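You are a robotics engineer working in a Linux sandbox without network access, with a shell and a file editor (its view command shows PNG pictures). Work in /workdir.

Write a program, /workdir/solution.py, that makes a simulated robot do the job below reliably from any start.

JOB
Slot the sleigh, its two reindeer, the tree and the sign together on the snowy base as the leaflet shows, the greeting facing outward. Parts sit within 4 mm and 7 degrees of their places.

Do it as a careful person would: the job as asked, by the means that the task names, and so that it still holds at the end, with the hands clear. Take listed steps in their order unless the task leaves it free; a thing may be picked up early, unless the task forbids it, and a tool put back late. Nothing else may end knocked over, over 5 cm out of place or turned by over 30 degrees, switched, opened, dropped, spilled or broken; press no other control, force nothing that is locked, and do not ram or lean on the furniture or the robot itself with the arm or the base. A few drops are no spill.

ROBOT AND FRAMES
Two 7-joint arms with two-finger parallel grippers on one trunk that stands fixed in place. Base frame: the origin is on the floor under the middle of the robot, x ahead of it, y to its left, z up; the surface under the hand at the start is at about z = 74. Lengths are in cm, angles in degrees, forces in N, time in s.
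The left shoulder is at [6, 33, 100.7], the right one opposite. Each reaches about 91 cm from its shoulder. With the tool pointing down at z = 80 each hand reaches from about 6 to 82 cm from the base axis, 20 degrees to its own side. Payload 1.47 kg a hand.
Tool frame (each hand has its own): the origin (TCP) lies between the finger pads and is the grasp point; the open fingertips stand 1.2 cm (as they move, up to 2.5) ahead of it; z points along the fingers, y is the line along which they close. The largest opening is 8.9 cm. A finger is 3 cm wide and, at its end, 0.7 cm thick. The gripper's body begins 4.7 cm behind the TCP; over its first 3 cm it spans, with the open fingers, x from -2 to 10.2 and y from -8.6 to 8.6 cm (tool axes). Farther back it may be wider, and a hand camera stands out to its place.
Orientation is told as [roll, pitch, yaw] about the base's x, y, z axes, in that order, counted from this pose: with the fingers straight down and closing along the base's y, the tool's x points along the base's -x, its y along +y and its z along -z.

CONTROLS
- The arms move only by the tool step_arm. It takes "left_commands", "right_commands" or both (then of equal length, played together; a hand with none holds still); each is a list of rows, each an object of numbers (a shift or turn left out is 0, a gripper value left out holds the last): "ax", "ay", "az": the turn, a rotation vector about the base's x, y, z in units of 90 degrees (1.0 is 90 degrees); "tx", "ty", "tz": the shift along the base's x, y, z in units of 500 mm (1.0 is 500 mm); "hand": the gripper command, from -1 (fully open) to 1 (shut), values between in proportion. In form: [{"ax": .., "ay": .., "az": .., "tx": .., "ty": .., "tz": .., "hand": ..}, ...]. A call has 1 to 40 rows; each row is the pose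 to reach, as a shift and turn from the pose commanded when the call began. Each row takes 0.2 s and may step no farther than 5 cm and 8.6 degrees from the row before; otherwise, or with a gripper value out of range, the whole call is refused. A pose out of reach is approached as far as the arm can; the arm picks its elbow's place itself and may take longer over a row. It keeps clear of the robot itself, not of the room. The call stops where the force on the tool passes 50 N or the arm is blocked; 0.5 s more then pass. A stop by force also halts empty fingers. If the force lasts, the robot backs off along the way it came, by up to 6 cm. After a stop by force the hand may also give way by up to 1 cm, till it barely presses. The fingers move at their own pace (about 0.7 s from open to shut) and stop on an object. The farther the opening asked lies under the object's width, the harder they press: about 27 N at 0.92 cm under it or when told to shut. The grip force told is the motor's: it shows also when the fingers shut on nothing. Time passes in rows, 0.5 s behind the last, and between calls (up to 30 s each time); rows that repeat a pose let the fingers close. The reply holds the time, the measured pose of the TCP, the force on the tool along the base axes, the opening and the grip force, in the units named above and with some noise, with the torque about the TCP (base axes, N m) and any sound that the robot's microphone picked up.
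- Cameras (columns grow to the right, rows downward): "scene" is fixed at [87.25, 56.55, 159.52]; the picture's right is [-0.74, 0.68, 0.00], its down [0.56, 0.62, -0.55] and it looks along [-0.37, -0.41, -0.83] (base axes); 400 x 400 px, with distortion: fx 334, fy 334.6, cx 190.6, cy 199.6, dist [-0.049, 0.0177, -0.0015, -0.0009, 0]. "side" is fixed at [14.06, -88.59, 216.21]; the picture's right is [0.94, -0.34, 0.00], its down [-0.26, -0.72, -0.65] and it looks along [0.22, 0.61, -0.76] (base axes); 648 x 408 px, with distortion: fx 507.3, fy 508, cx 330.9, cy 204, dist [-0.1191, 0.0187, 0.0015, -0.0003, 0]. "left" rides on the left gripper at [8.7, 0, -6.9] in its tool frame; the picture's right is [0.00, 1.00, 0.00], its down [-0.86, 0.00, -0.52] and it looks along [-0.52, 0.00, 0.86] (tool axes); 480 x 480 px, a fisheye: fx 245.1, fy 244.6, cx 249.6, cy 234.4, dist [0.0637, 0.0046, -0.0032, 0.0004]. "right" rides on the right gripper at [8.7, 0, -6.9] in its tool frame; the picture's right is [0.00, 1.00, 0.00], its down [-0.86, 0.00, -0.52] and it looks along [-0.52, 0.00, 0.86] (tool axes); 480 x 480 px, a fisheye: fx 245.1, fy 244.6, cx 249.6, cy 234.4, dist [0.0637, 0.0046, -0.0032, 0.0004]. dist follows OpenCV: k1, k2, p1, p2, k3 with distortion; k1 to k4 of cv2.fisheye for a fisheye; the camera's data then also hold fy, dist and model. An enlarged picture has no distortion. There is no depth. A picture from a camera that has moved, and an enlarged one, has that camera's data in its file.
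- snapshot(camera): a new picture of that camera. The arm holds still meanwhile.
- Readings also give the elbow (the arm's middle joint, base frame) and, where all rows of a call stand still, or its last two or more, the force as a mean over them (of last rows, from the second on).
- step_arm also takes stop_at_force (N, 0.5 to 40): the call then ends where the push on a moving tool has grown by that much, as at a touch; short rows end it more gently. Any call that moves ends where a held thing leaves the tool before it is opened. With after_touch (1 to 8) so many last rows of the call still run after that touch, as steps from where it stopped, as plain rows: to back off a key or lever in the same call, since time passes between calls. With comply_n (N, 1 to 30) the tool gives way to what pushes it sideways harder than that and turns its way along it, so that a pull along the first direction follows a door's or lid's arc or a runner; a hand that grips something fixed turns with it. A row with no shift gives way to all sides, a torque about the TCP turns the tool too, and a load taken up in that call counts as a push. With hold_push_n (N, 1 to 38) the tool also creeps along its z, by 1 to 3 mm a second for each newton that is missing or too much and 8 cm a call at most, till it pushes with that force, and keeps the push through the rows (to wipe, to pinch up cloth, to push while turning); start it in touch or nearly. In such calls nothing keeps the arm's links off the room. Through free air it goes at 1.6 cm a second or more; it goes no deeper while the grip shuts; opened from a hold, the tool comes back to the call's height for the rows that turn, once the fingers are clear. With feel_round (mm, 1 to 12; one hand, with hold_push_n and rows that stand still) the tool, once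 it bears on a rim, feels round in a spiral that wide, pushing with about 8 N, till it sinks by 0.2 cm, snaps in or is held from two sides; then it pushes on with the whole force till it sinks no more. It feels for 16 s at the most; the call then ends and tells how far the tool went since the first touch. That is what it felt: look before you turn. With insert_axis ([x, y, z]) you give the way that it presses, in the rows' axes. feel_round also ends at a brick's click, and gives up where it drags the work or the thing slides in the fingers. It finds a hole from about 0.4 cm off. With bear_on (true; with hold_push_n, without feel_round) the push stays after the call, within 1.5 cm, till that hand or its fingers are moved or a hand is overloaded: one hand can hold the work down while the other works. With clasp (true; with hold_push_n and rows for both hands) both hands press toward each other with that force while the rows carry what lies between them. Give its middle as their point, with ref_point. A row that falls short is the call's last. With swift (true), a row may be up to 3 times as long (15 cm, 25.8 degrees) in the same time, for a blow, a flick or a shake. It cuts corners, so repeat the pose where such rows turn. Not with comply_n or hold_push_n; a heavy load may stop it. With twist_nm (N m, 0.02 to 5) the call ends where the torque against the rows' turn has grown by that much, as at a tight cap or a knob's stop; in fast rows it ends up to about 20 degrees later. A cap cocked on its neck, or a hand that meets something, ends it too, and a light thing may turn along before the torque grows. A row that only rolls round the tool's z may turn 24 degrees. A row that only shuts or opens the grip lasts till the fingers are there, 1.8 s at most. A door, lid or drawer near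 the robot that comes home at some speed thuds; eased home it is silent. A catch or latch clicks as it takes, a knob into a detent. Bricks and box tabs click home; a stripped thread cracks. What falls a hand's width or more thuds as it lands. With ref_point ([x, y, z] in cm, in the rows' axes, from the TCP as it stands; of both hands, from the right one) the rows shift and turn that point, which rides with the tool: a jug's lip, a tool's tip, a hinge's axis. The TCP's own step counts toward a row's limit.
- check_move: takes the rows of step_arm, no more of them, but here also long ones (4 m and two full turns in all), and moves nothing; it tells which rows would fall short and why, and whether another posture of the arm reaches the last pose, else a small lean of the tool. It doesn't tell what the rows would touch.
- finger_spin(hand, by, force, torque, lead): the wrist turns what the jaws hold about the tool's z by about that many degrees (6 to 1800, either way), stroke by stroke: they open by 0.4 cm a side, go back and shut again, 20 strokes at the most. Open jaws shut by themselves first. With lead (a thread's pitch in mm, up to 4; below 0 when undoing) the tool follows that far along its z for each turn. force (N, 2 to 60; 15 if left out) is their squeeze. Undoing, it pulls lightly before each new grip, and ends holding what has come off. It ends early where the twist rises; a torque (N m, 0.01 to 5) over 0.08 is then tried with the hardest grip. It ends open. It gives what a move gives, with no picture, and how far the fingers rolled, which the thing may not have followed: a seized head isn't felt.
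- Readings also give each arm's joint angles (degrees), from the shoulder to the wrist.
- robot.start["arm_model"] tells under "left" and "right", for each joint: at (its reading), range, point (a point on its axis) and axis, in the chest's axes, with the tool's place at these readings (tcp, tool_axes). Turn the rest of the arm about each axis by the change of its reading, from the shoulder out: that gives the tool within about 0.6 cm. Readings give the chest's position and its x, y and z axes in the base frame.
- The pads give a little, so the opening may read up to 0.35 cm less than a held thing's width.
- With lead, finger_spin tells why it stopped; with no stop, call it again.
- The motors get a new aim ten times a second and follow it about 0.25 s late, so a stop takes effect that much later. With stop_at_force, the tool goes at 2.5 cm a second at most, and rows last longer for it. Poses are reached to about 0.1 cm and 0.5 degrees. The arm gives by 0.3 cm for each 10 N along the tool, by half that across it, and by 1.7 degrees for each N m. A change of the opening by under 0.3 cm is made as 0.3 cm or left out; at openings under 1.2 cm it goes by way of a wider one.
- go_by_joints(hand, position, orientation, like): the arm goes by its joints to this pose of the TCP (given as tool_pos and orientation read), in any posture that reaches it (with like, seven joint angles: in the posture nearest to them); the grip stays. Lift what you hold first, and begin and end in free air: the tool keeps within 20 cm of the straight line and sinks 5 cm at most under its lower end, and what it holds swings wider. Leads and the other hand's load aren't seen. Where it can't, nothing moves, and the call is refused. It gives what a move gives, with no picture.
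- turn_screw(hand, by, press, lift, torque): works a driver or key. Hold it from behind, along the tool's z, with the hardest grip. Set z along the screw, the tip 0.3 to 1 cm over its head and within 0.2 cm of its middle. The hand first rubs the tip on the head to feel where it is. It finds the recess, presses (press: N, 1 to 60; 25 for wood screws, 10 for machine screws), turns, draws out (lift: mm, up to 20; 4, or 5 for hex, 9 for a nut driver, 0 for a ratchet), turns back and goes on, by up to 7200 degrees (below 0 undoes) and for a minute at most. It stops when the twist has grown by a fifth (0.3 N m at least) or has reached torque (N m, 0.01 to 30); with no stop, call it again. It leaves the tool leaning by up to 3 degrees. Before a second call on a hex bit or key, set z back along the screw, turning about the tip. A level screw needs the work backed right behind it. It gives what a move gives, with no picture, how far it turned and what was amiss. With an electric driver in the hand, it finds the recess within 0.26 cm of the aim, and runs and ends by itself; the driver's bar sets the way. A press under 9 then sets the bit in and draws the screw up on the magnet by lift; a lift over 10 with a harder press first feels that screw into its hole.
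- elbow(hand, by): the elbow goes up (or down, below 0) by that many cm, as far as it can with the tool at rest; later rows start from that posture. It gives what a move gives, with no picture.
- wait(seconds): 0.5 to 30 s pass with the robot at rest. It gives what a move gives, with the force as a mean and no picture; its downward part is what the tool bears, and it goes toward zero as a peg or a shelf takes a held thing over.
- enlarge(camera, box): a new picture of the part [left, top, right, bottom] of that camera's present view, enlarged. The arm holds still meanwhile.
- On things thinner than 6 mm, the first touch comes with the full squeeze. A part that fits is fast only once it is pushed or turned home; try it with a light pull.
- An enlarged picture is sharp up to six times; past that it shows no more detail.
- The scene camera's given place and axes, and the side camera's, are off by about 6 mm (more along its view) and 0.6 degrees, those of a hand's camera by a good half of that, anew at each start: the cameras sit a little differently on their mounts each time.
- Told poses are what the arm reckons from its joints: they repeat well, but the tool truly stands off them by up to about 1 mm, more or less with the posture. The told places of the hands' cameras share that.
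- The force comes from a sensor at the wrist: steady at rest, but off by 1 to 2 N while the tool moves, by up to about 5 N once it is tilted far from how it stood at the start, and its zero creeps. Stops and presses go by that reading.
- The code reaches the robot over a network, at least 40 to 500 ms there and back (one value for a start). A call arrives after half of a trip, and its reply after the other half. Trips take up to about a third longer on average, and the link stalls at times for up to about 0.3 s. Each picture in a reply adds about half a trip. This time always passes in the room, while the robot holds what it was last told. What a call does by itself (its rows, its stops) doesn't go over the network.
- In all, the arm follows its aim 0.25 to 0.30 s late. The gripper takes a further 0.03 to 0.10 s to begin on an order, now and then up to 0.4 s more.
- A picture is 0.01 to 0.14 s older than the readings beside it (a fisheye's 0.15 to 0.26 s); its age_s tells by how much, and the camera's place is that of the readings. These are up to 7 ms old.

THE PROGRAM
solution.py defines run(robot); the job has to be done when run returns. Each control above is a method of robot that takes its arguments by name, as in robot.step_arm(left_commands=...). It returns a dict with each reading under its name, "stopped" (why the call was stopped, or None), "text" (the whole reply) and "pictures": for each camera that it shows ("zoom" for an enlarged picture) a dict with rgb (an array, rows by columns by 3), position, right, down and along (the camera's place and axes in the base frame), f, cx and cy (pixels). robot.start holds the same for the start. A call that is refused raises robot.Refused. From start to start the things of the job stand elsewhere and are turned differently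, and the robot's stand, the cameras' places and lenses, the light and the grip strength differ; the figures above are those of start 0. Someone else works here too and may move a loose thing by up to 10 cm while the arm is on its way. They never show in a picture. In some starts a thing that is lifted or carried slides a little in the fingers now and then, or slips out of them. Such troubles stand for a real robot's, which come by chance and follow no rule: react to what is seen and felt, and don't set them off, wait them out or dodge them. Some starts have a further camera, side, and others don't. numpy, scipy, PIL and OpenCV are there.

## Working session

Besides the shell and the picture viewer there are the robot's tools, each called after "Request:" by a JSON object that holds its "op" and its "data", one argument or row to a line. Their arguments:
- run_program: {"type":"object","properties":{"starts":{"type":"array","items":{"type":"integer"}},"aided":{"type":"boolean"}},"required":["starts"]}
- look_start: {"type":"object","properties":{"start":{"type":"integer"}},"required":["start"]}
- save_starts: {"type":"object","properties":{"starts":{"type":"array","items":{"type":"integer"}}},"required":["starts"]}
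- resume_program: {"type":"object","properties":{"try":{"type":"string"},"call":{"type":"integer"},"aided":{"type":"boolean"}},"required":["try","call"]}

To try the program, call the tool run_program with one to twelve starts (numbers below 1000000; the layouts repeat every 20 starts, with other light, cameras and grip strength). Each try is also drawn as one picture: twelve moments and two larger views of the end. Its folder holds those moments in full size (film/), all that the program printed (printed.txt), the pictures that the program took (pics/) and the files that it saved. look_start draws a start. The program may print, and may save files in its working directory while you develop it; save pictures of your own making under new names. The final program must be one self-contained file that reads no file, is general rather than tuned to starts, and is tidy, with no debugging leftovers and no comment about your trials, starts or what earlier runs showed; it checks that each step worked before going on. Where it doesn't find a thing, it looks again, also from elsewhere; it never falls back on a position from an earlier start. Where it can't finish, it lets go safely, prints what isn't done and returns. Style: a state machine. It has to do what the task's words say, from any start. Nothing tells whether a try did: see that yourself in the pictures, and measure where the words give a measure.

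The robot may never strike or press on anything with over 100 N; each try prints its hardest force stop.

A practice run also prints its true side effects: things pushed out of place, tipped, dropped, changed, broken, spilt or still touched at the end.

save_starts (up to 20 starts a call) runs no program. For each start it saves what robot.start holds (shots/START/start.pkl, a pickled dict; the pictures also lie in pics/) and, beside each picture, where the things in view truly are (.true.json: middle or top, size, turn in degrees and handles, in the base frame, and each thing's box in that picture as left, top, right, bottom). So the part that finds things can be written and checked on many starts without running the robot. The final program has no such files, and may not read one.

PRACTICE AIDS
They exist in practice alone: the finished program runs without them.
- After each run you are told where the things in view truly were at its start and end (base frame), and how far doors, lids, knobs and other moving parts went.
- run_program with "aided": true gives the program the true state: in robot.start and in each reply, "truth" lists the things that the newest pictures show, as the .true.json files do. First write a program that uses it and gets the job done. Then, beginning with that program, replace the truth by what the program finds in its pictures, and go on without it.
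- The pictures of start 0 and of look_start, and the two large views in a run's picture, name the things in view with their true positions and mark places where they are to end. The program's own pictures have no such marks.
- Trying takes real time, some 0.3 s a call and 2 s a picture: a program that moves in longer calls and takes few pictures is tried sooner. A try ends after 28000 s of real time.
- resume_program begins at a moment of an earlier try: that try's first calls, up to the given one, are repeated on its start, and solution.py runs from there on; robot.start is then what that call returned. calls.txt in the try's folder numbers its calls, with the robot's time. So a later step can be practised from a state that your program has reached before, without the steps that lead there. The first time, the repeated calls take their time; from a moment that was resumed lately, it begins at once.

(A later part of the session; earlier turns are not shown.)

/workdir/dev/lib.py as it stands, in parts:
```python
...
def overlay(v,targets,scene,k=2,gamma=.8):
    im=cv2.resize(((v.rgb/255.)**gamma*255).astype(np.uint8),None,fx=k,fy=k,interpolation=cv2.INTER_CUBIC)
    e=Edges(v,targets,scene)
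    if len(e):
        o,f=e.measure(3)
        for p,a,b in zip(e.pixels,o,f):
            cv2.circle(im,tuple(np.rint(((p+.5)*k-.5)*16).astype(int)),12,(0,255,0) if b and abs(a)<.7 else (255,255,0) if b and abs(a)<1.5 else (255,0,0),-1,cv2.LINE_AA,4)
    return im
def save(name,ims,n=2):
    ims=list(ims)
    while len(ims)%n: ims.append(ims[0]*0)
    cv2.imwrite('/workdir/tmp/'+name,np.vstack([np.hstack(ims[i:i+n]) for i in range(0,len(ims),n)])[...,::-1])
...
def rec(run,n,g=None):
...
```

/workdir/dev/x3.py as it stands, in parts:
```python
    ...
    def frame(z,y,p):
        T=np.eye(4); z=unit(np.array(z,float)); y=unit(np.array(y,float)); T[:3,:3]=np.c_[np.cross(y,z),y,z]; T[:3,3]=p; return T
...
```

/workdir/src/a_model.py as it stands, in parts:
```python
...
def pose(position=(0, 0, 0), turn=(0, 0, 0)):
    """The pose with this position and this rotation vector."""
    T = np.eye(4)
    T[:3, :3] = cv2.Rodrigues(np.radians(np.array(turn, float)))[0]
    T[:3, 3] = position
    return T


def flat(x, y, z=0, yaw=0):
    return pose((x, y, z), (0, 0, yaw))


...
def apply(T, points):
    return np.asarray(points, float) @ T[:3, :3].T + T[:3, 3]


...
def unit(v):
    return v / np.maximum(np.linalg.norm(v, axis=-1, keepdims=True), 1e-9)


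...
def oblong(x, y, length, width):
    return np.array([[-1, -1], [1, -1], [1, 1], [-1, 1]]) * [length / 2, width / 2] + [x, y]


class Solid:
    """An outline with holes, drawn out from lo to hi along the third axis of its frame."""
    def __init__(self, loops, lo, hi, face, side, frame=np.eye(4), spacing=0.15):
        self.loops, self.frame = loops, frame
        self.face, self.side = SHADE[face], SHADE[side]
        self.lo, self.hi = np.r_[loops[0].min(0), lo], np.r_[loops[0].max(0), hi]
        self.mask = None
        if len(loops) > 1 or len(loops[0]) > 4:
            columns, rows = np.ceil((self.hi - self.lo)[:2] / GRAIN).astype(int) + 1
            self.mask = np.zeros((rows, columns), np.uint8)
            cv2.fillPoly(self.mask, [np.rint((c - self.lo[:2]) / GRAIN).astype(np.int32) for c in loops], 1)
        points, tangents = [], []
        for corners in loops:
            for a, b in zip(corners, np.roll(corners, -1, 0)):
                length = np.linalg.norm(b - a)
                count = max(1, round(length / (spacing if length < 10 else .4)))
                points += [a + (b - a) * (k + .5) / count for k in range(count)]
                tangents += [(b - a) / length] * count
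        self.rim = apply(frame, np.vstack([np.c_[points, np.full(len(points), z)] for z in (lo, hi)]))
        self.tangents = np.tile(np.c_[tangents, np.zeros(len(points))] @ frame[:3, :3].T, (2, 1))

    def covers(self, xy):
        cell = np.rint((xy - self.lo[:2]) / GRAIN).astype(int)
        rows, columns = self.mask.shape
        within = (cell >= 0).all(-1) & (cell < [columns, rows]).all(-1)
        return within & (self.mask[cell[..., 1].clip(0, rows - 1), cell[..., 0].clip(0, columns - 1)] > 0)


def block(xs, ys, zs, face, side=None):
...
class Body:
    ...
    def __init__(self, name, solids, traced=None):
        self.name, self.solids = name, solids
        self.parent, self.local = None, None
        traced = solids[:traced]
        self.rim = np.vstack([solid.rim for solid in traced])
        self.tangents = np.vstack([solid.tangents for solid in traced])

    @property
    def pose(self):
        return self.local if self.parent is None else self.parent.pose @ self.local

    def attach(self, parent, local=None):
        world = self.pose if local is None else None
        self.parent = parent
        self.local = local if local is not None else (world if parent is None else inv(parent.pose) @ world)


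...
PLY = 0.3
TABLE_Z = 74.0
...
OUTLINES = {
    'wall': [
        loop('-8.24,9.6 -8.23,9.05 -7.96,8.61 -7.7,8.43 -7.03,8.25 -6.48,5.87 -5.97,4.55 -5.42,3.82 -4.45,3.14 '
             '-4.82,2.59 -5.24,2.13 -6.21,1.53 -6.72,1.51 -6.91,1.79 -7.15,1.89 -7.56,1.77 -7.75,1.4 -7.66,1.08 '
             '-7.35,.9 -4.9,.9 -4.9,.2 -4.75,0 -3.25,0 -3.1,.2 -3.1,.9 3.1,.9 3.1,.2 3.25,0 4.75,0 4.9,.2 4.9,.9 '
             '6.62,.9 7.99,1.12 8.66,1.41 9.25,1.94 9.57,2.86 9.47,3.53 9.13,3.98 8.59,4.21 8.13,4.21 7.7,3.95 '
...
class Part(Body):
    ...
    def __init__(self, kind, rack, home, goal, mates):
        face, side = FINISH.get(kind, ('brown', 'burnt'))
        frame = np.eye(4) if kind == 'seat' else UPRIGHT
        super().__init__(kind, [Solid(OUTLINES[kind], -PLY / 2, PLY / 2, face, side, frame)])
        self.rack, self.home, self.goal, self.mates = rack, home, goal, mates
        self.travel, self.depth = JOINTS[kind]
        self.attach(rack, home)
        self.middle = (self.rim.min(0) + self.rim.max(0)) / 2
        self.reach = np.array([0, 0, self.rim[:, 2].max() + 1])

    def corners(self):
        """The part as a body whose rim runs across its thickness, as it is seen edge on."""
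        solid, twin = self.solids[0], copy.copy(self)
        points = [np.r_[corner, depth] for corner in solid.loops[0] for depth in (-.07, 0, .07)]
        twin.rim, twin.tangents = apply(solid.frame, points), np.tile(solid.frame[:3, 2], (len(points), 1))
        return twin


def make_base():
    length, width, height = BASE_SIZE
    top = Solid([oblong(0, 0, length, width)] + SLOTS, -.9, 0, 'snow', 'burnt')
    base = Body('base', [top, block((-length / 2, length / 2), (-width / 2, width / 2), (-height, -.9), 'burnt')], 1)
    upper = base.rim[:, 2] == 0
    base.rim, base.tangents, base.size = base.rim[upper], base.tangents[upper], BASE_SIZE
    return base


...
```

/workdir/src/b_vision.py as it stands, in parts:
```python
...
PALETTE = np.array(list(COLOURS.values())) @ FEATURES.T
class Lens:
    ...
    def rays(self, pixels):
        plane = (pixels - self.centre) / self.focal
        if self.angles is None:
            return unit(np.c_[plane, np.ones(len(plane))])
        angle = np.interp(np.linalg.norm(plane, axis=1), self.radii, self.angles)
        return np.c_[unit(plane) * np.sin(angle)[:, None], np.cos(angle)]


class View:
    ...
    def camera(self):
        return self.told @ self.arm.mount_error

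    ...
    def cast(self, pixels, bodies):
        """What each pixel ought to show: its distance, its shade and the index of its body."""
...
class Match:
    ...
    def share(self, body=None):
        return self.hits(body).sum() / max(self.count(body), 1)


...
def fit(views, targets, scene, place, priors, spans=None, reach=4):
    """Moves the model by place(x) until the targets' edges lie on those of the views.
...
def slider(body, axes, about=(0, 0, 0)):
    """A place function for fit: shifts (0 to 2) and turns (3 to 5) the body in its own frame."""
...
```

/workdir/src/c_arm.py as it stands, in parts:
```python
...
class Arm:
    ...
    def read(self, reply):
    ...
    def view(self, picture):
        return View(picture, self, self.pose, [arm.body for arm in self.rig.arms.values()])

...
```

```bash
cd /workdir; cut -c1-260 runs/014_start27/printed.txt | head -48; ls runs/014_start27/pics
```

```text
   L [37.6, -21.1, -15.1, 119.7, -5.4, 80.8, -155.6] [41.38, 20.71, 107.28] R [83.6, -26.4, -48.9, 116.2, -19.8, 82.3, -139.3] [42.85, -17.56, 106.48] [] [0.0, 0.0, 0.0] [0.0, 0.0, 0.0]
park right
   L [37.6, -21.1, -15.1, 119.7, -5.4, 80.8, -155.6] [41.38, 20.71, 107.28] R [-19.2, -29.8, -10.2, 138.8, -5.2, 70.7, 63.8] [33.97, -50.0, 99.99] [] [-0.1, 0.0, 0.2] [0.1, -0.3, 0.2]
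park left
   L [-46.3, -30.2, 12.5, 138.9, 6.7, 70.7, 52.3] [33.97, 49.98, 99.96] R [-19.1, -29.8, -10.2, 138.7, -5.3, 70.7, 63.8] [33.98, -50.0, 100.0] [] [-0.2, -0.5, 0.4] [0.0, 0.0, 0.1]
A to meet
   L [-17.1, -7.6, 40.9, 129.0, 61.1, 53.8, 77.4] [45.0, 1.31, 99.34] R [-19.1, -29.8, -10.2, 138.7, -5.3, 70.7, 63.8] [33.97, -50.0, 100.0] [] [0.1, -0.6, 0.0] [0.1, -0.1, 0.0]
B roll 38.66755247853041 cam at [ 53.68  -6.72 104.72]
   L [-17.1, -7.6, 40.9, 129.0, 61.1, 53.8, 77.4] [45.01, 1.31, 99.33] R [20.2, -15.8, -8.3, 125.1, 45.7, 67.5, -5.1] [45.0, -10.24, 108.27] [] [0.2, -0.3, -0.5] [0.1, -0.6, -1.9]
8 None [ 0.  0. -8.]
   L [-17.1, -7.6, 40.9, 129.0, 61.1, 53.8, 77.4] [45.0, 1.31, 99.33] R [22.1, -13.8, -5.8, 127.8, 48.7, 61.3, -6.7] [45.01, -7.47, 105.45] [] [0.1, -0.4, -0.4] [0.0, -0.5, -2.0]
5 None [-0.01 -0.01 -4.98]
   L [-17.1, -7.6, 40.9, 129.0, 61.1, 53.8, 77.4] [45.0, 1.31, 99.33] R [23.6, -11.5, -4.0, 128.9, 51.2, 57.0, -7.8] [45.01, -5.33, 103.35] [] [0.3, -0.2, -0.4] [0.2, -0.4, -2.1]
3 None [ 0.05  0.02 -3.02]
   L [-17.1, -7.6, 40.9, 129.0, 61.1, 53.8, 77.4] [45.0, 1.31, 99.33] R [24.6, -9.6, -2.8, 129.4, 53.1, 54.3, -8.8] [45.05, -3.95, 101.91] [] [0.4, -0.2, -0.1] [0.2, -0.3, -2.1]
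2 None [ 0.01 -0.01 -2.02]
   L [-17.1, -7.6, 40.9, 129.0, 61.1, 53.8, 77.4] [45.0, 1.31, 99.33] R [25.2, -8.7, -2.2, 129.6, 54.0, 52.9, -9.2] [45.01, -3.21, 101.22] [] [0.6, -0.1, -0.2] [0.4, -0.6, -1.8]
1 None [ 0.    0.02 -1.02]
   L [-17.1, -7.6, 40.9, 129.0, 61.1, 53.8, 77.4] [45.01, 1.31, 99.33] R [25.7, -7.7, -1.7, 129.8, 55.0, 51.5, -9.8] [45.01, -2.54, 100.5] [] [0.5, 0.0, -0.2] [0.2, -0.5, -2.2]
0 None [ 0.02 -0.01 -0.01]
   L [-17.1, -7.6, 40.9, 129.0, 61.1, 53.8, 77.4] [45.01, 1.31, 99.33] R [26.2, -6.6, -1.1, 129.7, 56.0, 50.2, -10.3] [45.03, -1.8, 99.81] [] [0.6, 0.0, -0.2] [0.0, -0.7, -2.1]
-0.7 None [0.01 0.01 0.7 ]
   L [-17.1, -7.6, 40.9, 129.0, 61.1, 53.8, 77.4] [45.0, 1.3, 99.33] R [26.5, -5.7, -0.7, 129.6, 56.7, 49.4, -10.4] [45.04, -1.3, 99.29] [] [0.5, 0.1, -0.3] [0.1, -0.5, -1.9]
B roll -141.3324475214696 cam at [ 36.32  -6.72 104.72]
   L [-17.0, -7.6, 40.9, 129.0, 61.1, 53.8, 77.4] [45.01, 1.31, 99.33] R [60.6, -23.0, -42.0, 126.9, 32.0, 58.4, -175.1] [45.01, -10.23, 108.24] [] [0.5, 0.2, -0.4] [0.1, -0.7, -2.1]
8 None [-0.03 -0.01 -8.  ]
   L [-17.0, -7.6, 40.9, 129.0, 61.1, 53.8, 77.4] [45.01, 1.31, 99.33] R [69.7, -21.9, -47.1, 129.6, 32.7, 51.4, -175.2] [45.02, -7.44, 105.43] [] [0.6, 0.1, -0.3] [0.2, -0.6, -2.1]
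5 None [ 0.02 -0.04 -4.98]
   L [-17.0, -7.6, 40.9, 129.0, 61.1, 53.8, 77.4] [45.01, 1.31, 99.33] R [78.5, -21.2, -52.8, 131.1, 33.2, 46.1, -175.2] [44.99, -5.35, 103.31] [] [0.5, 0.0, -0.2] [0.4, -0.9, -2.2]
3 None [-0.08 -0.05 -3.02]
   L [-17.0, -7.6, 40.9, 129.0, 61.1, 53.8, 77.4] [45.01, 1.31, 99.33] R [85.9, -20.7, -58.1, 131.7, 33.4, 42.6, -175.3] [45.07, -3.95, 101.9] [] [0.4, -0.2, -0.3] [-0.1, -0.8, -2.1]
2 None [ 0.02 -0.04 -2.06]
   L [-17.0, -7.5, 40.9, 129.0, 61.1, 53.7, 77.5] [45.02, 1.28, 99.33] R [89.1, -20.5, -60.3, 132.1, 33.7, 40.9, -175.4] [44.99, -3.26, 101.23] [] [0.4, -0.3, -0.4] [0.3, -0.8, -2.0]
1 None [-0.03  0.04 -1.  ]
   L [-17.0, -7.5, 40.9, 129.0, 61.1, 53.7, 77.5] [45.02, 1.28, 99.33] R [93.6, -20.4, -63.7, 132.1, 33.8, 39.1, -175.3] [45.04, -2.47, 100.53] [] [0.1, -0.4, -0.4] [0.2, -0.5, -2.1]
0 None [-0.03  0.03 -0.04]
   L [-17.0, -7.5, 40.9, 129.0, 61.1, 53.7, 77.5] [45.02, 1.28, 99.33] R [100.2, -22.9, -68.7, 132.6, 29.9, 36.0, -172.6] [45.02, -1.79, 99.83] [] [0.2, -0.7, -0.4] [0.0, -0.8, -2.5]
-0.7 None [-0.01  0.08  0.69]
   L [-17.0, -7.5, 40.9, 129.0, 61.1, 53.7, 77.5] [45.02, 1.28, 99.33] R [104.5, -24.8, -72.0, 133.0, 27.0, 33.8, -170.5] [45.01, -1.27, 99.24] [] [0.0, -0.4, -0.6] [0.1, -0.6, -2.2]
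anti-parallel
solution.py:1558: UserWarning: Gimbal lock detected. Setting third angle to zero since it is not possible to uniquely determine all angles.
  go(A,TA); A.grip(0)
   L [8.8, 9.5, 0.5, 137.2, 97.7, 84.8, -146.8] [45.01, 2.63, 97.98] R [-15.0, -30.0, -13.5, 138.6, -7.2, 71.0, 65.6] [33.99, -50.01, 99.96] [] [0.6, -0.6, 0.0] [-0.3, -0.5, -0.1]
solution.py:1561: UserWarning: Gimbal lock detected. Setting third angle to zero since it is not possible to uniquely determine all angles.
  go(B,TB@flat(0,0,-12))
   L [8.7, 9.5, 0.6, 137.2, 97.7, 84.8, -146.8] [45.01, 2.62, 97.99] R [92.8, -54.7, -94.8, 140.8, 48.3, 50.8, -129.2] [45.01, -14.58, 98.02] [] [0.6, -1.0, 0.0] [0.1, -1.5, -5.0]
8 None [-0.04 -0.01 -8.01]
   L [8.7, 9.5, 0.6, 137.2, 97.7, 84.8, -146.8] [45.01, 2.62, 97.99] R [98.6, -56.7, -93.6, 141.4, 52.3, 44.1, -131.5] [44.99, -10.63, 97.95] [] [0.6, -0.7, 0.2] [0.0, -1.6, -5.1]
000_left.json
000_left.png
000_right.json
000_right.png
000_scene.json
000_scene.png
000_side.json
000_side.png
027_left.json
027_left.png
028_right.json
028_right.png
030_scene.json
030_scene.png
054_left.json
054_left.png
055_right.json
055_right.png
056_scene.json
056_scene.png
080_scene.json
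080_scene.png
```

View /workdir/runs/014_start27/film.png

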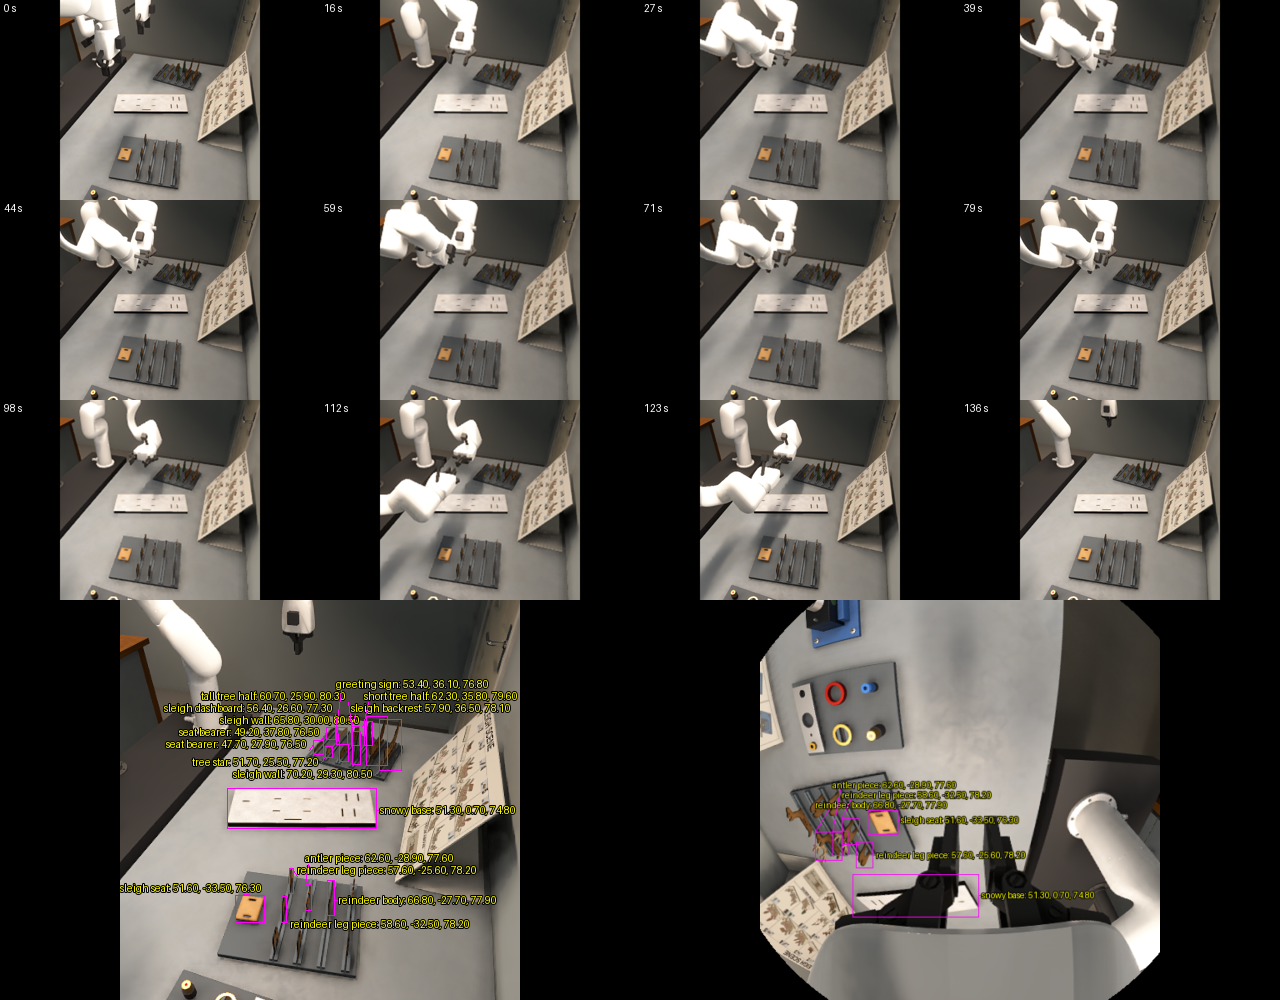

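```bash
cd /workdir/dev; export PYTHONDONTWRITEBYTECODE=1; cat > l0.py <<'P'
from lib import *
ims=[];cs=[]
for run,n in (('012_start10',92),('012_start20',38),('012_start32',33),('012_start34',77)):
    g,v=rec(run,n); ims.append(((v.rgb/255.)**.8*255).astype(np.uint8)[::1,::1])
    c=v.image[...,2]/(v.image[...,0]+.04); cs.append(cv2.applyColorMap((c.clip(0,1)*255).astype(np.uint8),cv2.COLORMAP_JET)[...,::-1]); print(v.rgb.shape,v.lens.focal)
save('s.png',[cv2.resize(i,(400,400)) for i in ims+cs],4)
P
python l0.py
```

```text
(480, 480, 3) [241.4 241.4]
(480, 480, 3) [239.4 239.4]
(480, 480, 3) [241.3 241.3]
(480, 480, 3) [238.6 238.6]
```

View /workdir/tmp/s.png

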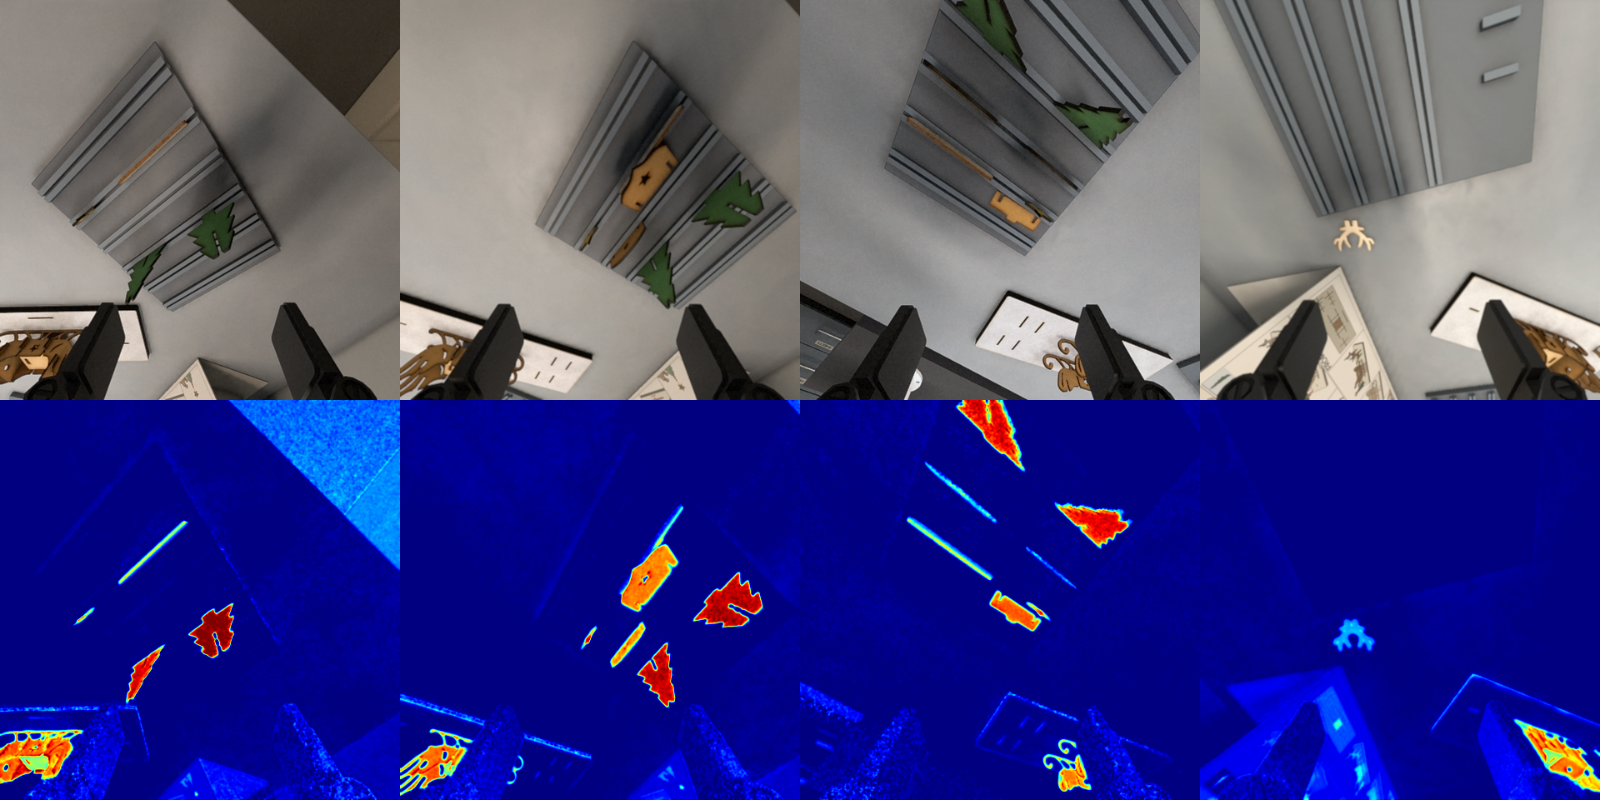

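```bash
cd /workdir; export PYTHONDONTWRITEBYTECODE=1; cp -r src old/src_v2; python - <<'P'
import re
s=open('src/a_model.py').read()
s=s.replace('''        self.tangents = np.tile(np.c_[tangents, np.zeros(len(points))] @ frame[:3, :3].T, (2, 1))

    def covers(self, xy):
''','''        self.tangents = np.tile(np.c_[tangents, np.zeros(len(points))] @ frame[:3, :3].T, (2, 1))

    def grid(self, spacing, margin=0.):
        """Evenly spaced points on and round the outline's plane."""
        xs, ys = (np.arange(self.lo[k] - margin + spacing / 2, self.hi[k] + margin, spacing) for k in (0, 1))
        return np.array(list(itertools.product(xs, ys, [0.])))

    def covers(self, xy):
''')
s=s.replace('''        self.tangents = np.vstack([solid.tangents for solid in traced])

    @property''','''        self.tangents = np.vstack([solid.tangents for solid in traced])
        self.surface = self.rim

    @property''')
s=s.replace('''        super().__init__(kind, [Solid(OUTLINES[kind], -PLY / 2, PLY / 2, face, side, frame)])
''','''        self.plate = plate = Solid(OUTLINES[kind], -PLY / 2, PLY / 2, face, side, frame)
        super().__init__(kind, [plate])
        inside = plate.grid(.4)
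        inside = inside[plate.covers(inside[:, :2])]
        self.surface = np.vstack([self.rim] + [apply(frame, inside + [0, 0, z]) for z in (-PLY / 2, PLY / 2)])
        self.normal = frame[:3, 2]
''')
a=s.index('    def corners(self):'); b=s.index('def make_base')
s=s[:a].rstrip('\n')+'\n\n\n'+s[b:]
open('src/a_model.py','w').write(s)

s=open('src/b_vision.py').read()
s+='''

class Silhouette:
    """Where a view shows wood of a part's colour that no known thing accounts for: 1 there, -1 on other things."""

    def __init__(self, view, part, scene):
        self.view, self.eye = view, view.camera[:3, 3]
        size = view.image.shape[1::-1]
        bodies = [body for body in scene if body is not part] + view.hands
        pixels = np.dstack(np.meshgrid(*(np.arange(.5, n, 2) for n in size)))
        depth, _, owner = (a.reshape(pixels.shape[:2]) for a in view.cast(pixels.reshape(-1, 2), bodies))
        self.depth = cv2.resize(depth.astype(np.float32), size, interpolation=cv2.INTER_NEAREST)
        taken = np.isin(owner, [k for k, body in enumerate(bodies) if isinstance(body, Part) or body in view.hands])
        taken = cv2.dilate(cv2.resize(taken.astype(np.uint8), size), np.ones((5, 5))) > 0
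        wanted = PALETTE[part.plate.face]
        chroma, way = view.image[..., 1:] / (view.image[..., :1] + .04), unit(wanted[1:])
        strength = (chroma @ way - .5 * abs(chroma @ [way[1], -way[0]])) * wanted[0] / np.linalg.norm(wanted[1:])
        evidence = np.clip((strength - .38) * 6, -1, 1)
        self.evidence = np.where(taken, np.minimum(evidence, 0), evidence).astype(np.float32)
        count, _, stats, middles = cv2.connectedComponentsWithStats((self.evidence > .2).astype(np.uint8))
        largest = 1.5 * np.linalg.norm(part.plate.hi - part.plate.lo) * view.lens.focal[0] / (self.eye[2] - 80)
        blobs = [k for k in range(1, count) if stats[k, 4] > 25 and stats[k, 2:4].max() < largest]
        blobs = sorted(blobs, key=lambda k: -stats[k, 4])[:8]
        self.rays = view.lens.rays(middles[blobs].reshape(-1, 2)) @ view.camera[:3, :3].T

    def shows(self, points):
        """The evidence at these points, which is 0 where they are hidden."""
        pixels = self.view.pixels(points).astype(np.float32)
        evidence, depth = (cv2.remap(layer, pixels, None, cv2.INTER_LINEAR) for layer in (self.evidence, self.depth))
        return np.where(depth > np.linalg.norm(points - self.eye, axis=-1) - .5, evidence, 0)


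def crossings(silhouettes):
    """The points over the table where the rays to blobs in two views meet."""
    points = []
    for one, two in itertools.combinations(silhouettes, 2):
        for a, b in itertools.product(one.rays, two.rays):
            s, t = np.linalg.lstsq(np.c_[a, -b], two.eye - one.eye, rcond=None)[0]
            p, q = one.eye + s * a, two.eye + t * b
            if np.linalg.norm(p - q) < 1.5 and TABLE_Z - 1 < p[2] < TABLE_Z + 14:
                points.append((p + q) / 2)
    return np.array(points)


class Stencil:
    """Points on a part's face and just beside it, to try poses against silhouettes."""

    def __init__(self, part):
        plate = part.plate
        points = plate.grid(.1, .5)
        inside = plate.covers(points[:, :2])
        close = np.any([plate.covers(points[:, :2] + step) for step in oblong(0, 0, .7, .7)], 0)
        chance = np.random.default_rng(0)
        self.face, self.halo = (apply(plate.frame, chance.choice(points[chosen], 120)) for chosen in (inside, close & ~inside))
        self.middle, self.normal = self.face.mean(0), part.normal

    def score(self, silhouettes, turns, middles, every=1):
        """How well the part, so turned and with its middle there, fills the silhouettes and no more."""
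        points = np.vstack([self.face[::every], self.halo[::every]]) - self.middle
        points, normals, total = np.einsum('nij,pj->npi', turns, points) + middles[:, None], turns @ self.normal, 0
        for silhouette in silhouettes:
            facing = (unit(silhouette.eye - middles) * normals).sum(1)
            face, halo = np.split(silhouette.shows(points + (np.sign(facing)[:, None] * normals * PLY / 2)[:, None]), 2, 1)
            total = total + abs(facing) * (face.mean(1) - halo.clip(0).mean(1))
        return total


def likely_poses(part, silhouettes, count):
    """The poses, well apart, at which the part best fills the silhouettes."""
    stencil, centres, chance = Stencil(part), crossings(silhouettes), np.random.default_rng(1)
    if not len(centres):
        return []
    tries = 24000
    tips = chance.normal(size=(tries, 3)) * [1, 1, 0] * chance.choice([.1, .4, 1], (tries, 1))
    tips += np.pi * chance.integers(2, size=(tries, 1)) * [1, 0, 0]
    turns = Rotation.from_rotvec(chance.uniform(-np.pi, np.pi, (tries, 1)) * [0, 0, 1])
    turns = (turns * Rotation.from_rotvec(tips) * Rotation.from_rotvec(chance.uniform(-np.pi, np.pi, (tries, 1)) * [0, 0, 1]))
    turns = turns.as_matrix() @ part.plate.frame[:3, :3].T
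    offsets = (chance.choice(stencil.face, tries) - stencil.middle) * chance.choice([0, 0, .3, .7], (tries, 1))
    middles = chance.choice(centres, tries) + np.einsum('nij,nj->ni', turns, offsets)
    scores = stencil.score(silhouettes, turns, middles, 3)
    for kept, scale in zip((300, 300, 300, 120, 120, 60, 60, 60, 30, 30, 30, 30), np.geomspace(1, .1, 12)):
        best = np.argsort(-scores)[:kept]
        noise = chance.normal(size=(kept, 24, 6)) * scale * [.45, .45, .45, .2, .2, .2] * (np.arange(24) > 0)[:, None]
        turns = Rotation.from_rotvec(noise[..., 3:].reshape(-1, 3)).as_matrix() @ np.repeat(turns[best], 24, 0)
        middles = (middles[best, None] + noise[..., :3]).reshape(-1, 3)
        scores = stencil.score(silhouettes, turns, middles, 1 if kept < 100 else 2)
        winners = scores.reshape(kept, 24).argmax(1) + 24 * np.arange(kept)
        turns, middles, scores = turns[winners], middles[winners], scores[winners]
    poses = []
    for k in np.argsort(-scores):
        T = pose(middles[k] - turns[k] @ stencil.middle)
        T[:3, :3] = turns[k]
        if all(abs(apply(T, stencil.face) - apply(other, stencil.face)).max() > .6 for _, other in poses):
            poses.append((scores[k], T))
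    return poses[:count]
'''
open('src/b_vision.py','w').write(s)
P
cd dev; cat > l1.py <<'P'
from lib import *
def views_of(run,ns):
    g,v=rec(run,ns[0]); vs=[v]+[rec(run,n,g)[1] for n in ns[1:]]; return g,vs
def truth_near(v,p):
    c=[t for t in v.rec['truth'] or [] if p.name.rstrip('s') in t['name']]
    m=apply(p.pose,p.middle); return min(c,key=lambda t:np.linalg.norm(t['centre']-m)) if c else None
def cropv(g,v,p,h=60,k=2):
    c=v.pixels(apply(p.pose,p.middle)); im=overlay(v,[p],g.scene,k); x,y=(np.clip(c,h,480-h)*k).astype(int); return im[y-h*k:y+h*k,x-h*k:x+h*k]
if __name__=='__main__':
  ims=[]
  for run,n in (('012_start10',92),('012_start20',38),('012_start32',32),('012_start32',58),('012_start34',77),('012_start10',77)):
    g,vs=views_of(run,range(n,n+4)); p=g.parts[vs[0].rec['part']]; t=time.time()
    sil=[Silhouette(v,p,g.scene) for v in vs]; t1=time.time(); L=likely_poses(p,sil,6); print(run,p.name,len(crossings(sil)),'%.1f %.1f'%(t1-t,time.time()-t1))
    res=[]
    for sc,T in L:
        p.attach(None,T); m=fit(vs,[p],g.scene,slider(p,range(6),p.middle),(.3,.3,.3,6,6,6),reach=5)
        print('   %.2f'%sc,m.x,'share %.2f'%m.share(),m.count(),apply(p.pose,p.middle),'tilt %.0f'%np.degrees(np.arccos(abs(p.pose[2,:3]@p.normal))),'up',p.pose[:3,2].round(2),'low %.2f'%apply(p.pose,p.rim)[:,2].min()); res.append((m.share()+sc/4,p.pose))
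    p.attach(None,max(res,key=lambda r:r[0])[1]); t=truth_near(vs[-1],p); print('   true',t and (t['centre'],t['tilt'],t['foot_top_z']))
    ims+=[cropv(g,v,p,50) for v in vs]
  save('s.png',ims,8)
P
python l1.py
```

```text
012_start10 short tree 1 0.2 2.2
   0.43 [ 0.018  0.103 -0.29  -0.394  1.593  2.982] share 0.97 925 [65.293 47.681 79.985] tilt 80 up [ 0.16 -0.07  0.98] low 75.77
   0.42 [-0.033 -0.062 -0.232  0.106 -0.002  2.774] share 0.97 936 [65.294 47.684 79.985] tilt 80 up [ 0.16 -0.06  0.98] low 75.77
   true ([65.3, 47.7, 80.1], 80, [75.9, 84.3])
012_start20 backrest 9 0.1 2.2
   1.98 [-0.017 -0.03  -0.035  4.042 -2.61   3.321] share 0.92 1298 [51.102 47.007 77.329] tilt 43 up [-0.73  0.08  0.68] low 75.30
   1.80 [-0.15  -0.54   0.262  9.098 -2.988  3.689] share 0.92 1298 [51.102 47.007 77.325] tilt 42 up [-0.73  0.08  0.68] low 75.30
   1.78 [ -0.443   0.037   0.214  -3.762 -11.411  -4.866] share 0.58 411 [50.477 47.42  75.08 ] tilt 14 up [-0.97  0.22 -0.08] low 74.10
   1.78 [-0.138  0.294  0.376  2.813 -1.024 -5.644] share 0.57 420 [50.594 47.549 74.882] tilt 23 up [-0.96  0.25 -0.16] low 73.43
   1.74 [ -0.312  -0.24    0.178   3.93  -12.854  -1.815] share 0.57 461 [50.507 47.428 75.153] tilt 16 up [-0.97  0.22 -0.07] low 74.08
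   1.73 [-0.081 -0.181 -0.022  0.846  8.463 -1.871] share 0.45 572 [50.716 47.434 75.562] tilt 14 up [-0.96  0.29  0.05] low 74.50
   true ([51.1, 47.0, 77.3], 137, [75.3, 79.3])
012_start32 bearer 6 0.2 2.2
   3.47 [-0.031 -0.03  -0.006 -3.051 -0.379  0.398] share 1.00 869 [51.818 40.952 75.433] tilt 4 up [-0.97 -0.21 -0.06] low 75.21
   3.45 [ 0.01  -0.004 -0.023  3.71   0.066 -0.032] share 1.00 869 [51.817 40.952 75.433] tilt 4 up [-0.97 -0.21 -0.07] low 75.20
   true ([51.9, 41.0, 75.5], 180, [75.3, 75.6])
012_start32 leg 16 0.2 2.2
   2.59 [ 0.003 -0.185  0.007  0.697  0.043 -2.647] share 0.99 969 [ 59.502 -21.875  76.094] tilt 24 up [-0.55 -0.83  0.01] low 75.34
   2.59 [-0.044  0.134  0.003  0.791  0.297 -2.519] share 0.99 972 [ 59.502 -21.874  76.095] tilt 24 up [-0.55 -0.83  0.01] low 75.34
   true ([40.6, 23.1, 77.6], 90, [74.8, 80.5])
012_start34 antlers 17 0.2 2.1
   2.72 [-0.203 -0.491 -0.006 -8.469 -0.547 10.074] share 0.41 1125 [ 73.625 -25.323  73.582] tilt 14 up [0.22 0.96 0.18] low 72.91
   2.72 [ 0.108  0.651 -0.074 -0.755  0.988  3.715] share 0.44 1274 [ 73.62  -25.334  73.361] tilt 3 up [0.21 0.98 0.05] low 73.09
   true ([35.7, 13.0, 84.3], 90, [82.0, 86.5])
012_start10 antlers 5 0.2 2.3
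   0.33 [ 0.037 -0.181 -0.202 -8.357 -6.636 -4.423] share 0.40 461 [36.151  9.507 73.727] tilt 25 up [ 0.05 -0.99  0.1 ] low 72.50
   0.32 [ 0.053 -0.225 -0.227 -1.227 -6.595  1.569] share 0.42 404 [35.876  9.503 73.276] tilt 40 up [-0.09 -0.98 -0.19] low 71.19
   0.32 [ 0.106 -0.065 -0.03  -8.37   0.707 -1.517] share 0.41 515 [36.121  9.385 74.132] tilt 4 up [-0.03 -1.   -0.03] low 73.78
   0.28 [ 0.028 -0.012 -0.09  -4.944 -0.673 -1.715] share 0.38 531 [36.064  9.385 74.212] tilt 8 up [-0.04 -1.   -0.02] low 73.63
   0.27 [-0.127  0.171 -0.042 -0.158  5.047  0.226] share 0.40 524 [36.073  9.059 74.337] tilt 3 up [ 0.99 -0.12  0.01] low 74.07
   0.25 [-0.111  0.3   -0.086 -0.483  5.701  0.664] share 0.42 515 [36.043  9.059 74.167] tilt 6 up [ 0.99 -0.12 -0.1 ] low 73.74
   true ([35.2, 11.4, 74.1], 0, [74.0, 74.3])
```

View /workdir/tmp/s.png

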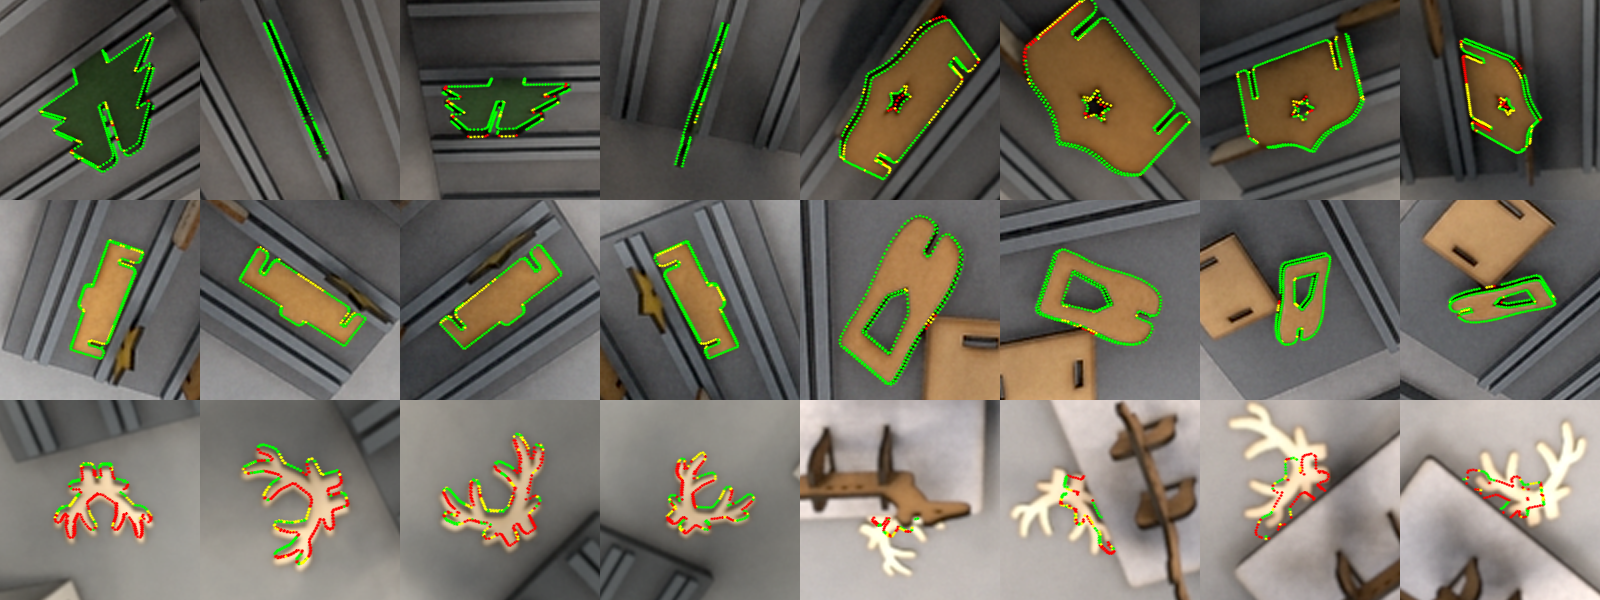

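```bash
cd /workdir/dev; export PYTHONDONTWRITEBYTECODE=1; cat > l2.py <<'P'
from l1 import *
def rect(v,T,half=3.6,px=50):
    u=np.arange(-half,half,1/px); X,Y=np.meshgrid(u,u[::-1]); P=apply(T,np.dstack([X,Y,0*X]))
    pix=v.pixels(P).astype(np.float32); return cv2.remap(v.rgb,pix,None,cv2.INTER_CUBIC)
def outline(im,p,half=3.6,px=50,cy=2.25):
    im=im.copy()
    for l in p.plate.loops: cv2.polylines(im,[np.rint(np.c_[(l[:,0]+half)*px,(half-(l[:,1]-cy))*px]).astype(np.int32)],True,(255,0,0),1,cv2.LINE_AA)
    return im
if __name__=='__main__':
  ims=[]
  g,vs=views_of('012_start34',range(77,81)); p=g.parts[13]
  for v in vs: ims.append(outline(rect(v,flat(73.65,-25.3,74.3,-13)),p))
  g,vs=views_of('012_start10',range(77,81))
  for v in vs: ims.append(rect(v,flat(35.2,11.4,74.3,0))); 
  print(ims[-1][170:190,100:260:20].mean(0),ims[-1][5,5], ims[0][250,100:260:20],ims[0][5,5])
  save('s.png',ims,4)
P
python l2.py; grep -n "antlers" ../runs/012_start26/log.txt | cut -c1-200
```

```text
[[194.4  182.5  176.  ]
 [191.2  179.9  173.8 ]
 [190.   180.1  173.8 ]
 [187.15 177.15 170.15]
 [170.7  158.4  151.65]
 [170.85 150.95 117.  ]
 [254.25 254.7  214.55]
 [255.   254.75 217.75]] [201 190 184] [[114  97  77]
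 [151 127  95]
 [246 212 165]
 [225 191 146]
 [210 178 138]
 [227 191 147]
 [122 100  72]
 [ 93  82  70]] [140 137 130]
481: 559.1 APPROACH ('antlers', 13)
483: 563.7    TRUE antlers [0.  0.1 0.1] [64.8, -19.2, 77.6] -71.0 90 [75.3, 79.8] model 75.3 79.8
485: 563.7    fit [71] antlers 1 x [ 0.01 -0.01] sp [0.02 0.01] share 0.97 179 sup [0.97 0.97] 0.0s
486: 563.7 GRIP ('antlers', 13)
491: 571.8 CARRY ('antlers', 13)
493: 576.1    TRUE antlers [0.  0.1 0.1] [39.7, 7.2, 89.6] -72.0 90 [87.3, 91.9] model 87.3 91.8
495: 576.1 AIM ('antlers', 13)
497: 577.8    TRUE antlers [0.  0.1 0.1] [39.7, 7.1, 86.9] -72.0 90 [84.7, 89.2] model 84.6 89.1
499: 577.8    fit [73] antlers 1 x [ 0.04 -0.04 -0.02] sp [0.01 0.28 0.21] share 0.39 101 sup [0.44 0.56 0.56] 0.0s
500: 577.8 INSERT ('antlers', 13)
502: 582.2 RELEASE ('antlers', 13)
505: 585.3    TRUE antlers [-0.1 -0.4 -0.1] [39.3, 7.1, 84.2] -73.0 93 [81.9, 86.5] model 82.0 86.5
507: 585.3    fit [74] antlers 1 x [-0.02  0.04 -0.03 -1.07 -0.5  -0.96] sp [0.04 0.04 0.08 0.73 0.7  0.51] share 0.26 213 sup [0.31 0.23 0.2  0.19 0.28 0.23] 0.0s
508: 585.3    fit [74] antlers 1 x [ 0.05 -0.11 -0.36  3.39  0.69 -0.8 ] sp [0.04 0.03 0.07 0.4  0.56 0.26] share 0.85 189 sup [0.78 0.87 0.79 0.87 0.76 0.86] 0.0s
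509: 585.3 SEEK ('antlers', 13)
512: 592.7    TRUE antlers [-33.2 -15.2   6.7] [39.3, 7.1, 84.2] -73.0 93 [81.9, 86.5] model 75.3 79.8
514: 596.4    TRUE antlers [-33.2 -15.2   6.7] [39.3, 7.1, 84.2] -73.0 93 [81.9, 86.5] model 75.3 79.8
516: 599.8    TRUE antlers [-33.2 -15.2   6.7] [39.3, 7.1, 84.2] -73.0 93 [81.9, 86.5] model 75.3 79.8
518: 603.5    TRUE antlers [-33.2 -15.2   6.7] [39.3, 7.1, 84.2] -73.0 93 [81.9, 86.5] model 75.3 79.8
519: 603.5    TRUE antlers [-33.2 -15.2   6.7] [39.3, 7.1, 84.2] -73.0 93 [81.9, 86.5] model 75.3 79.8
520: 603.5    fit [75, 76, 77, 78] antlers 1 x [ 0.68 -0.11] sp [0.21 0.05] share 0.13 146 sup [0.12 0.13] 0.1s
521: 603.5 SKIP ('antlers', 13)
522: 603.5 CHOOSE ('antlers', 13)
523: 603.5 APPROACH ('antlers', 14)
525: 607.1    TRUE antlers [-30.2 -24.    6.7] [39.3, 7.1, 84.2] -73.0 93 [81.9, 86.5] model 75.3 79.8
527: 607.1    fit [80] antlers 1 x [-0.   -0.01] sp [0.01 0.01] share 0.97 182 sup [0.97 0.97] 0.0s
528: 607.1 GRIP ('antlers', 14)
533: 614.7 CARRY ('antlers', 14)
535: 619.1    TRUE antlers [-6.2  1.  -5.3] [39.3, 7.1, 84.2] -73.0 93 [81.9, 86.5] model 87.3 91.8
537: 619.1 AIM ('antlers', 14)
539: 620.7    TRUE antlers [-6.3  0.9 -2.5] [39.3, 7.1, 84.2] -73.0 93 [81.9, 86.5] model 84.5 89.0
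541: 620.7    fit [82] antlers 1 x [ 0.04  0.05 -0.01] sp [0.01 0.26 0.22] share 0.40 96 sup [0.45 0.55 0.56] 0.0s
542: 620.7 INSERT ('antlers', 14)
544: 625.0 RELEASE ('antlers', 14)
547: 628.6    TRUE antlers [-6.3  1.1  0. ] [39.3, 7.1, 84.2] -73.0 93 [81.9, 86.5] model 82.0 86.4
550: 628.6 SEEK ('antlers', 14)
553: 636.4    TRUE antlers [-30.2 -24.4   6.6] [39.3, 7.1, 84.2] -73.0 93 [81.9, 86.5] model 75.3 79.8
555: 640.1    TRUE antlers [-30.2 -24.4   6.6] [39.3, 7.1, 84.2] -73.0 93 [81.9, 86.5] model 75.3 79.8
557: 643.5    TRUE antlers [-30.2 -24.4   6.6] [39.3, 7.1, 84.2] -73.0 93 [81.9, 86.5] model 75.3 79.8
559: 647.2    TRUE antlers [-30.2 -24.4   6.6] [39.3, 7.1, 84.2] -73.0 93 [81.9, 86.5] model 75.3 79.8
560: 647.2    TRUE antlers [-30.2 -24.4   6.6] [39.3, 7.1, 84.2] -73.0 93 [81.9, 86.5] model 75.3 79.8
561: 647.2    fit [84, 85, 86, 87] antlers 1 x [ 0.01 -0.01] sp [0.5 0.1] share 0.00 168 sup [0. 0.] 0.0s
562: 647.2 SKIP ('antlers', 14)
563: 647.2 CHOOSE ('antlers', 14)
```

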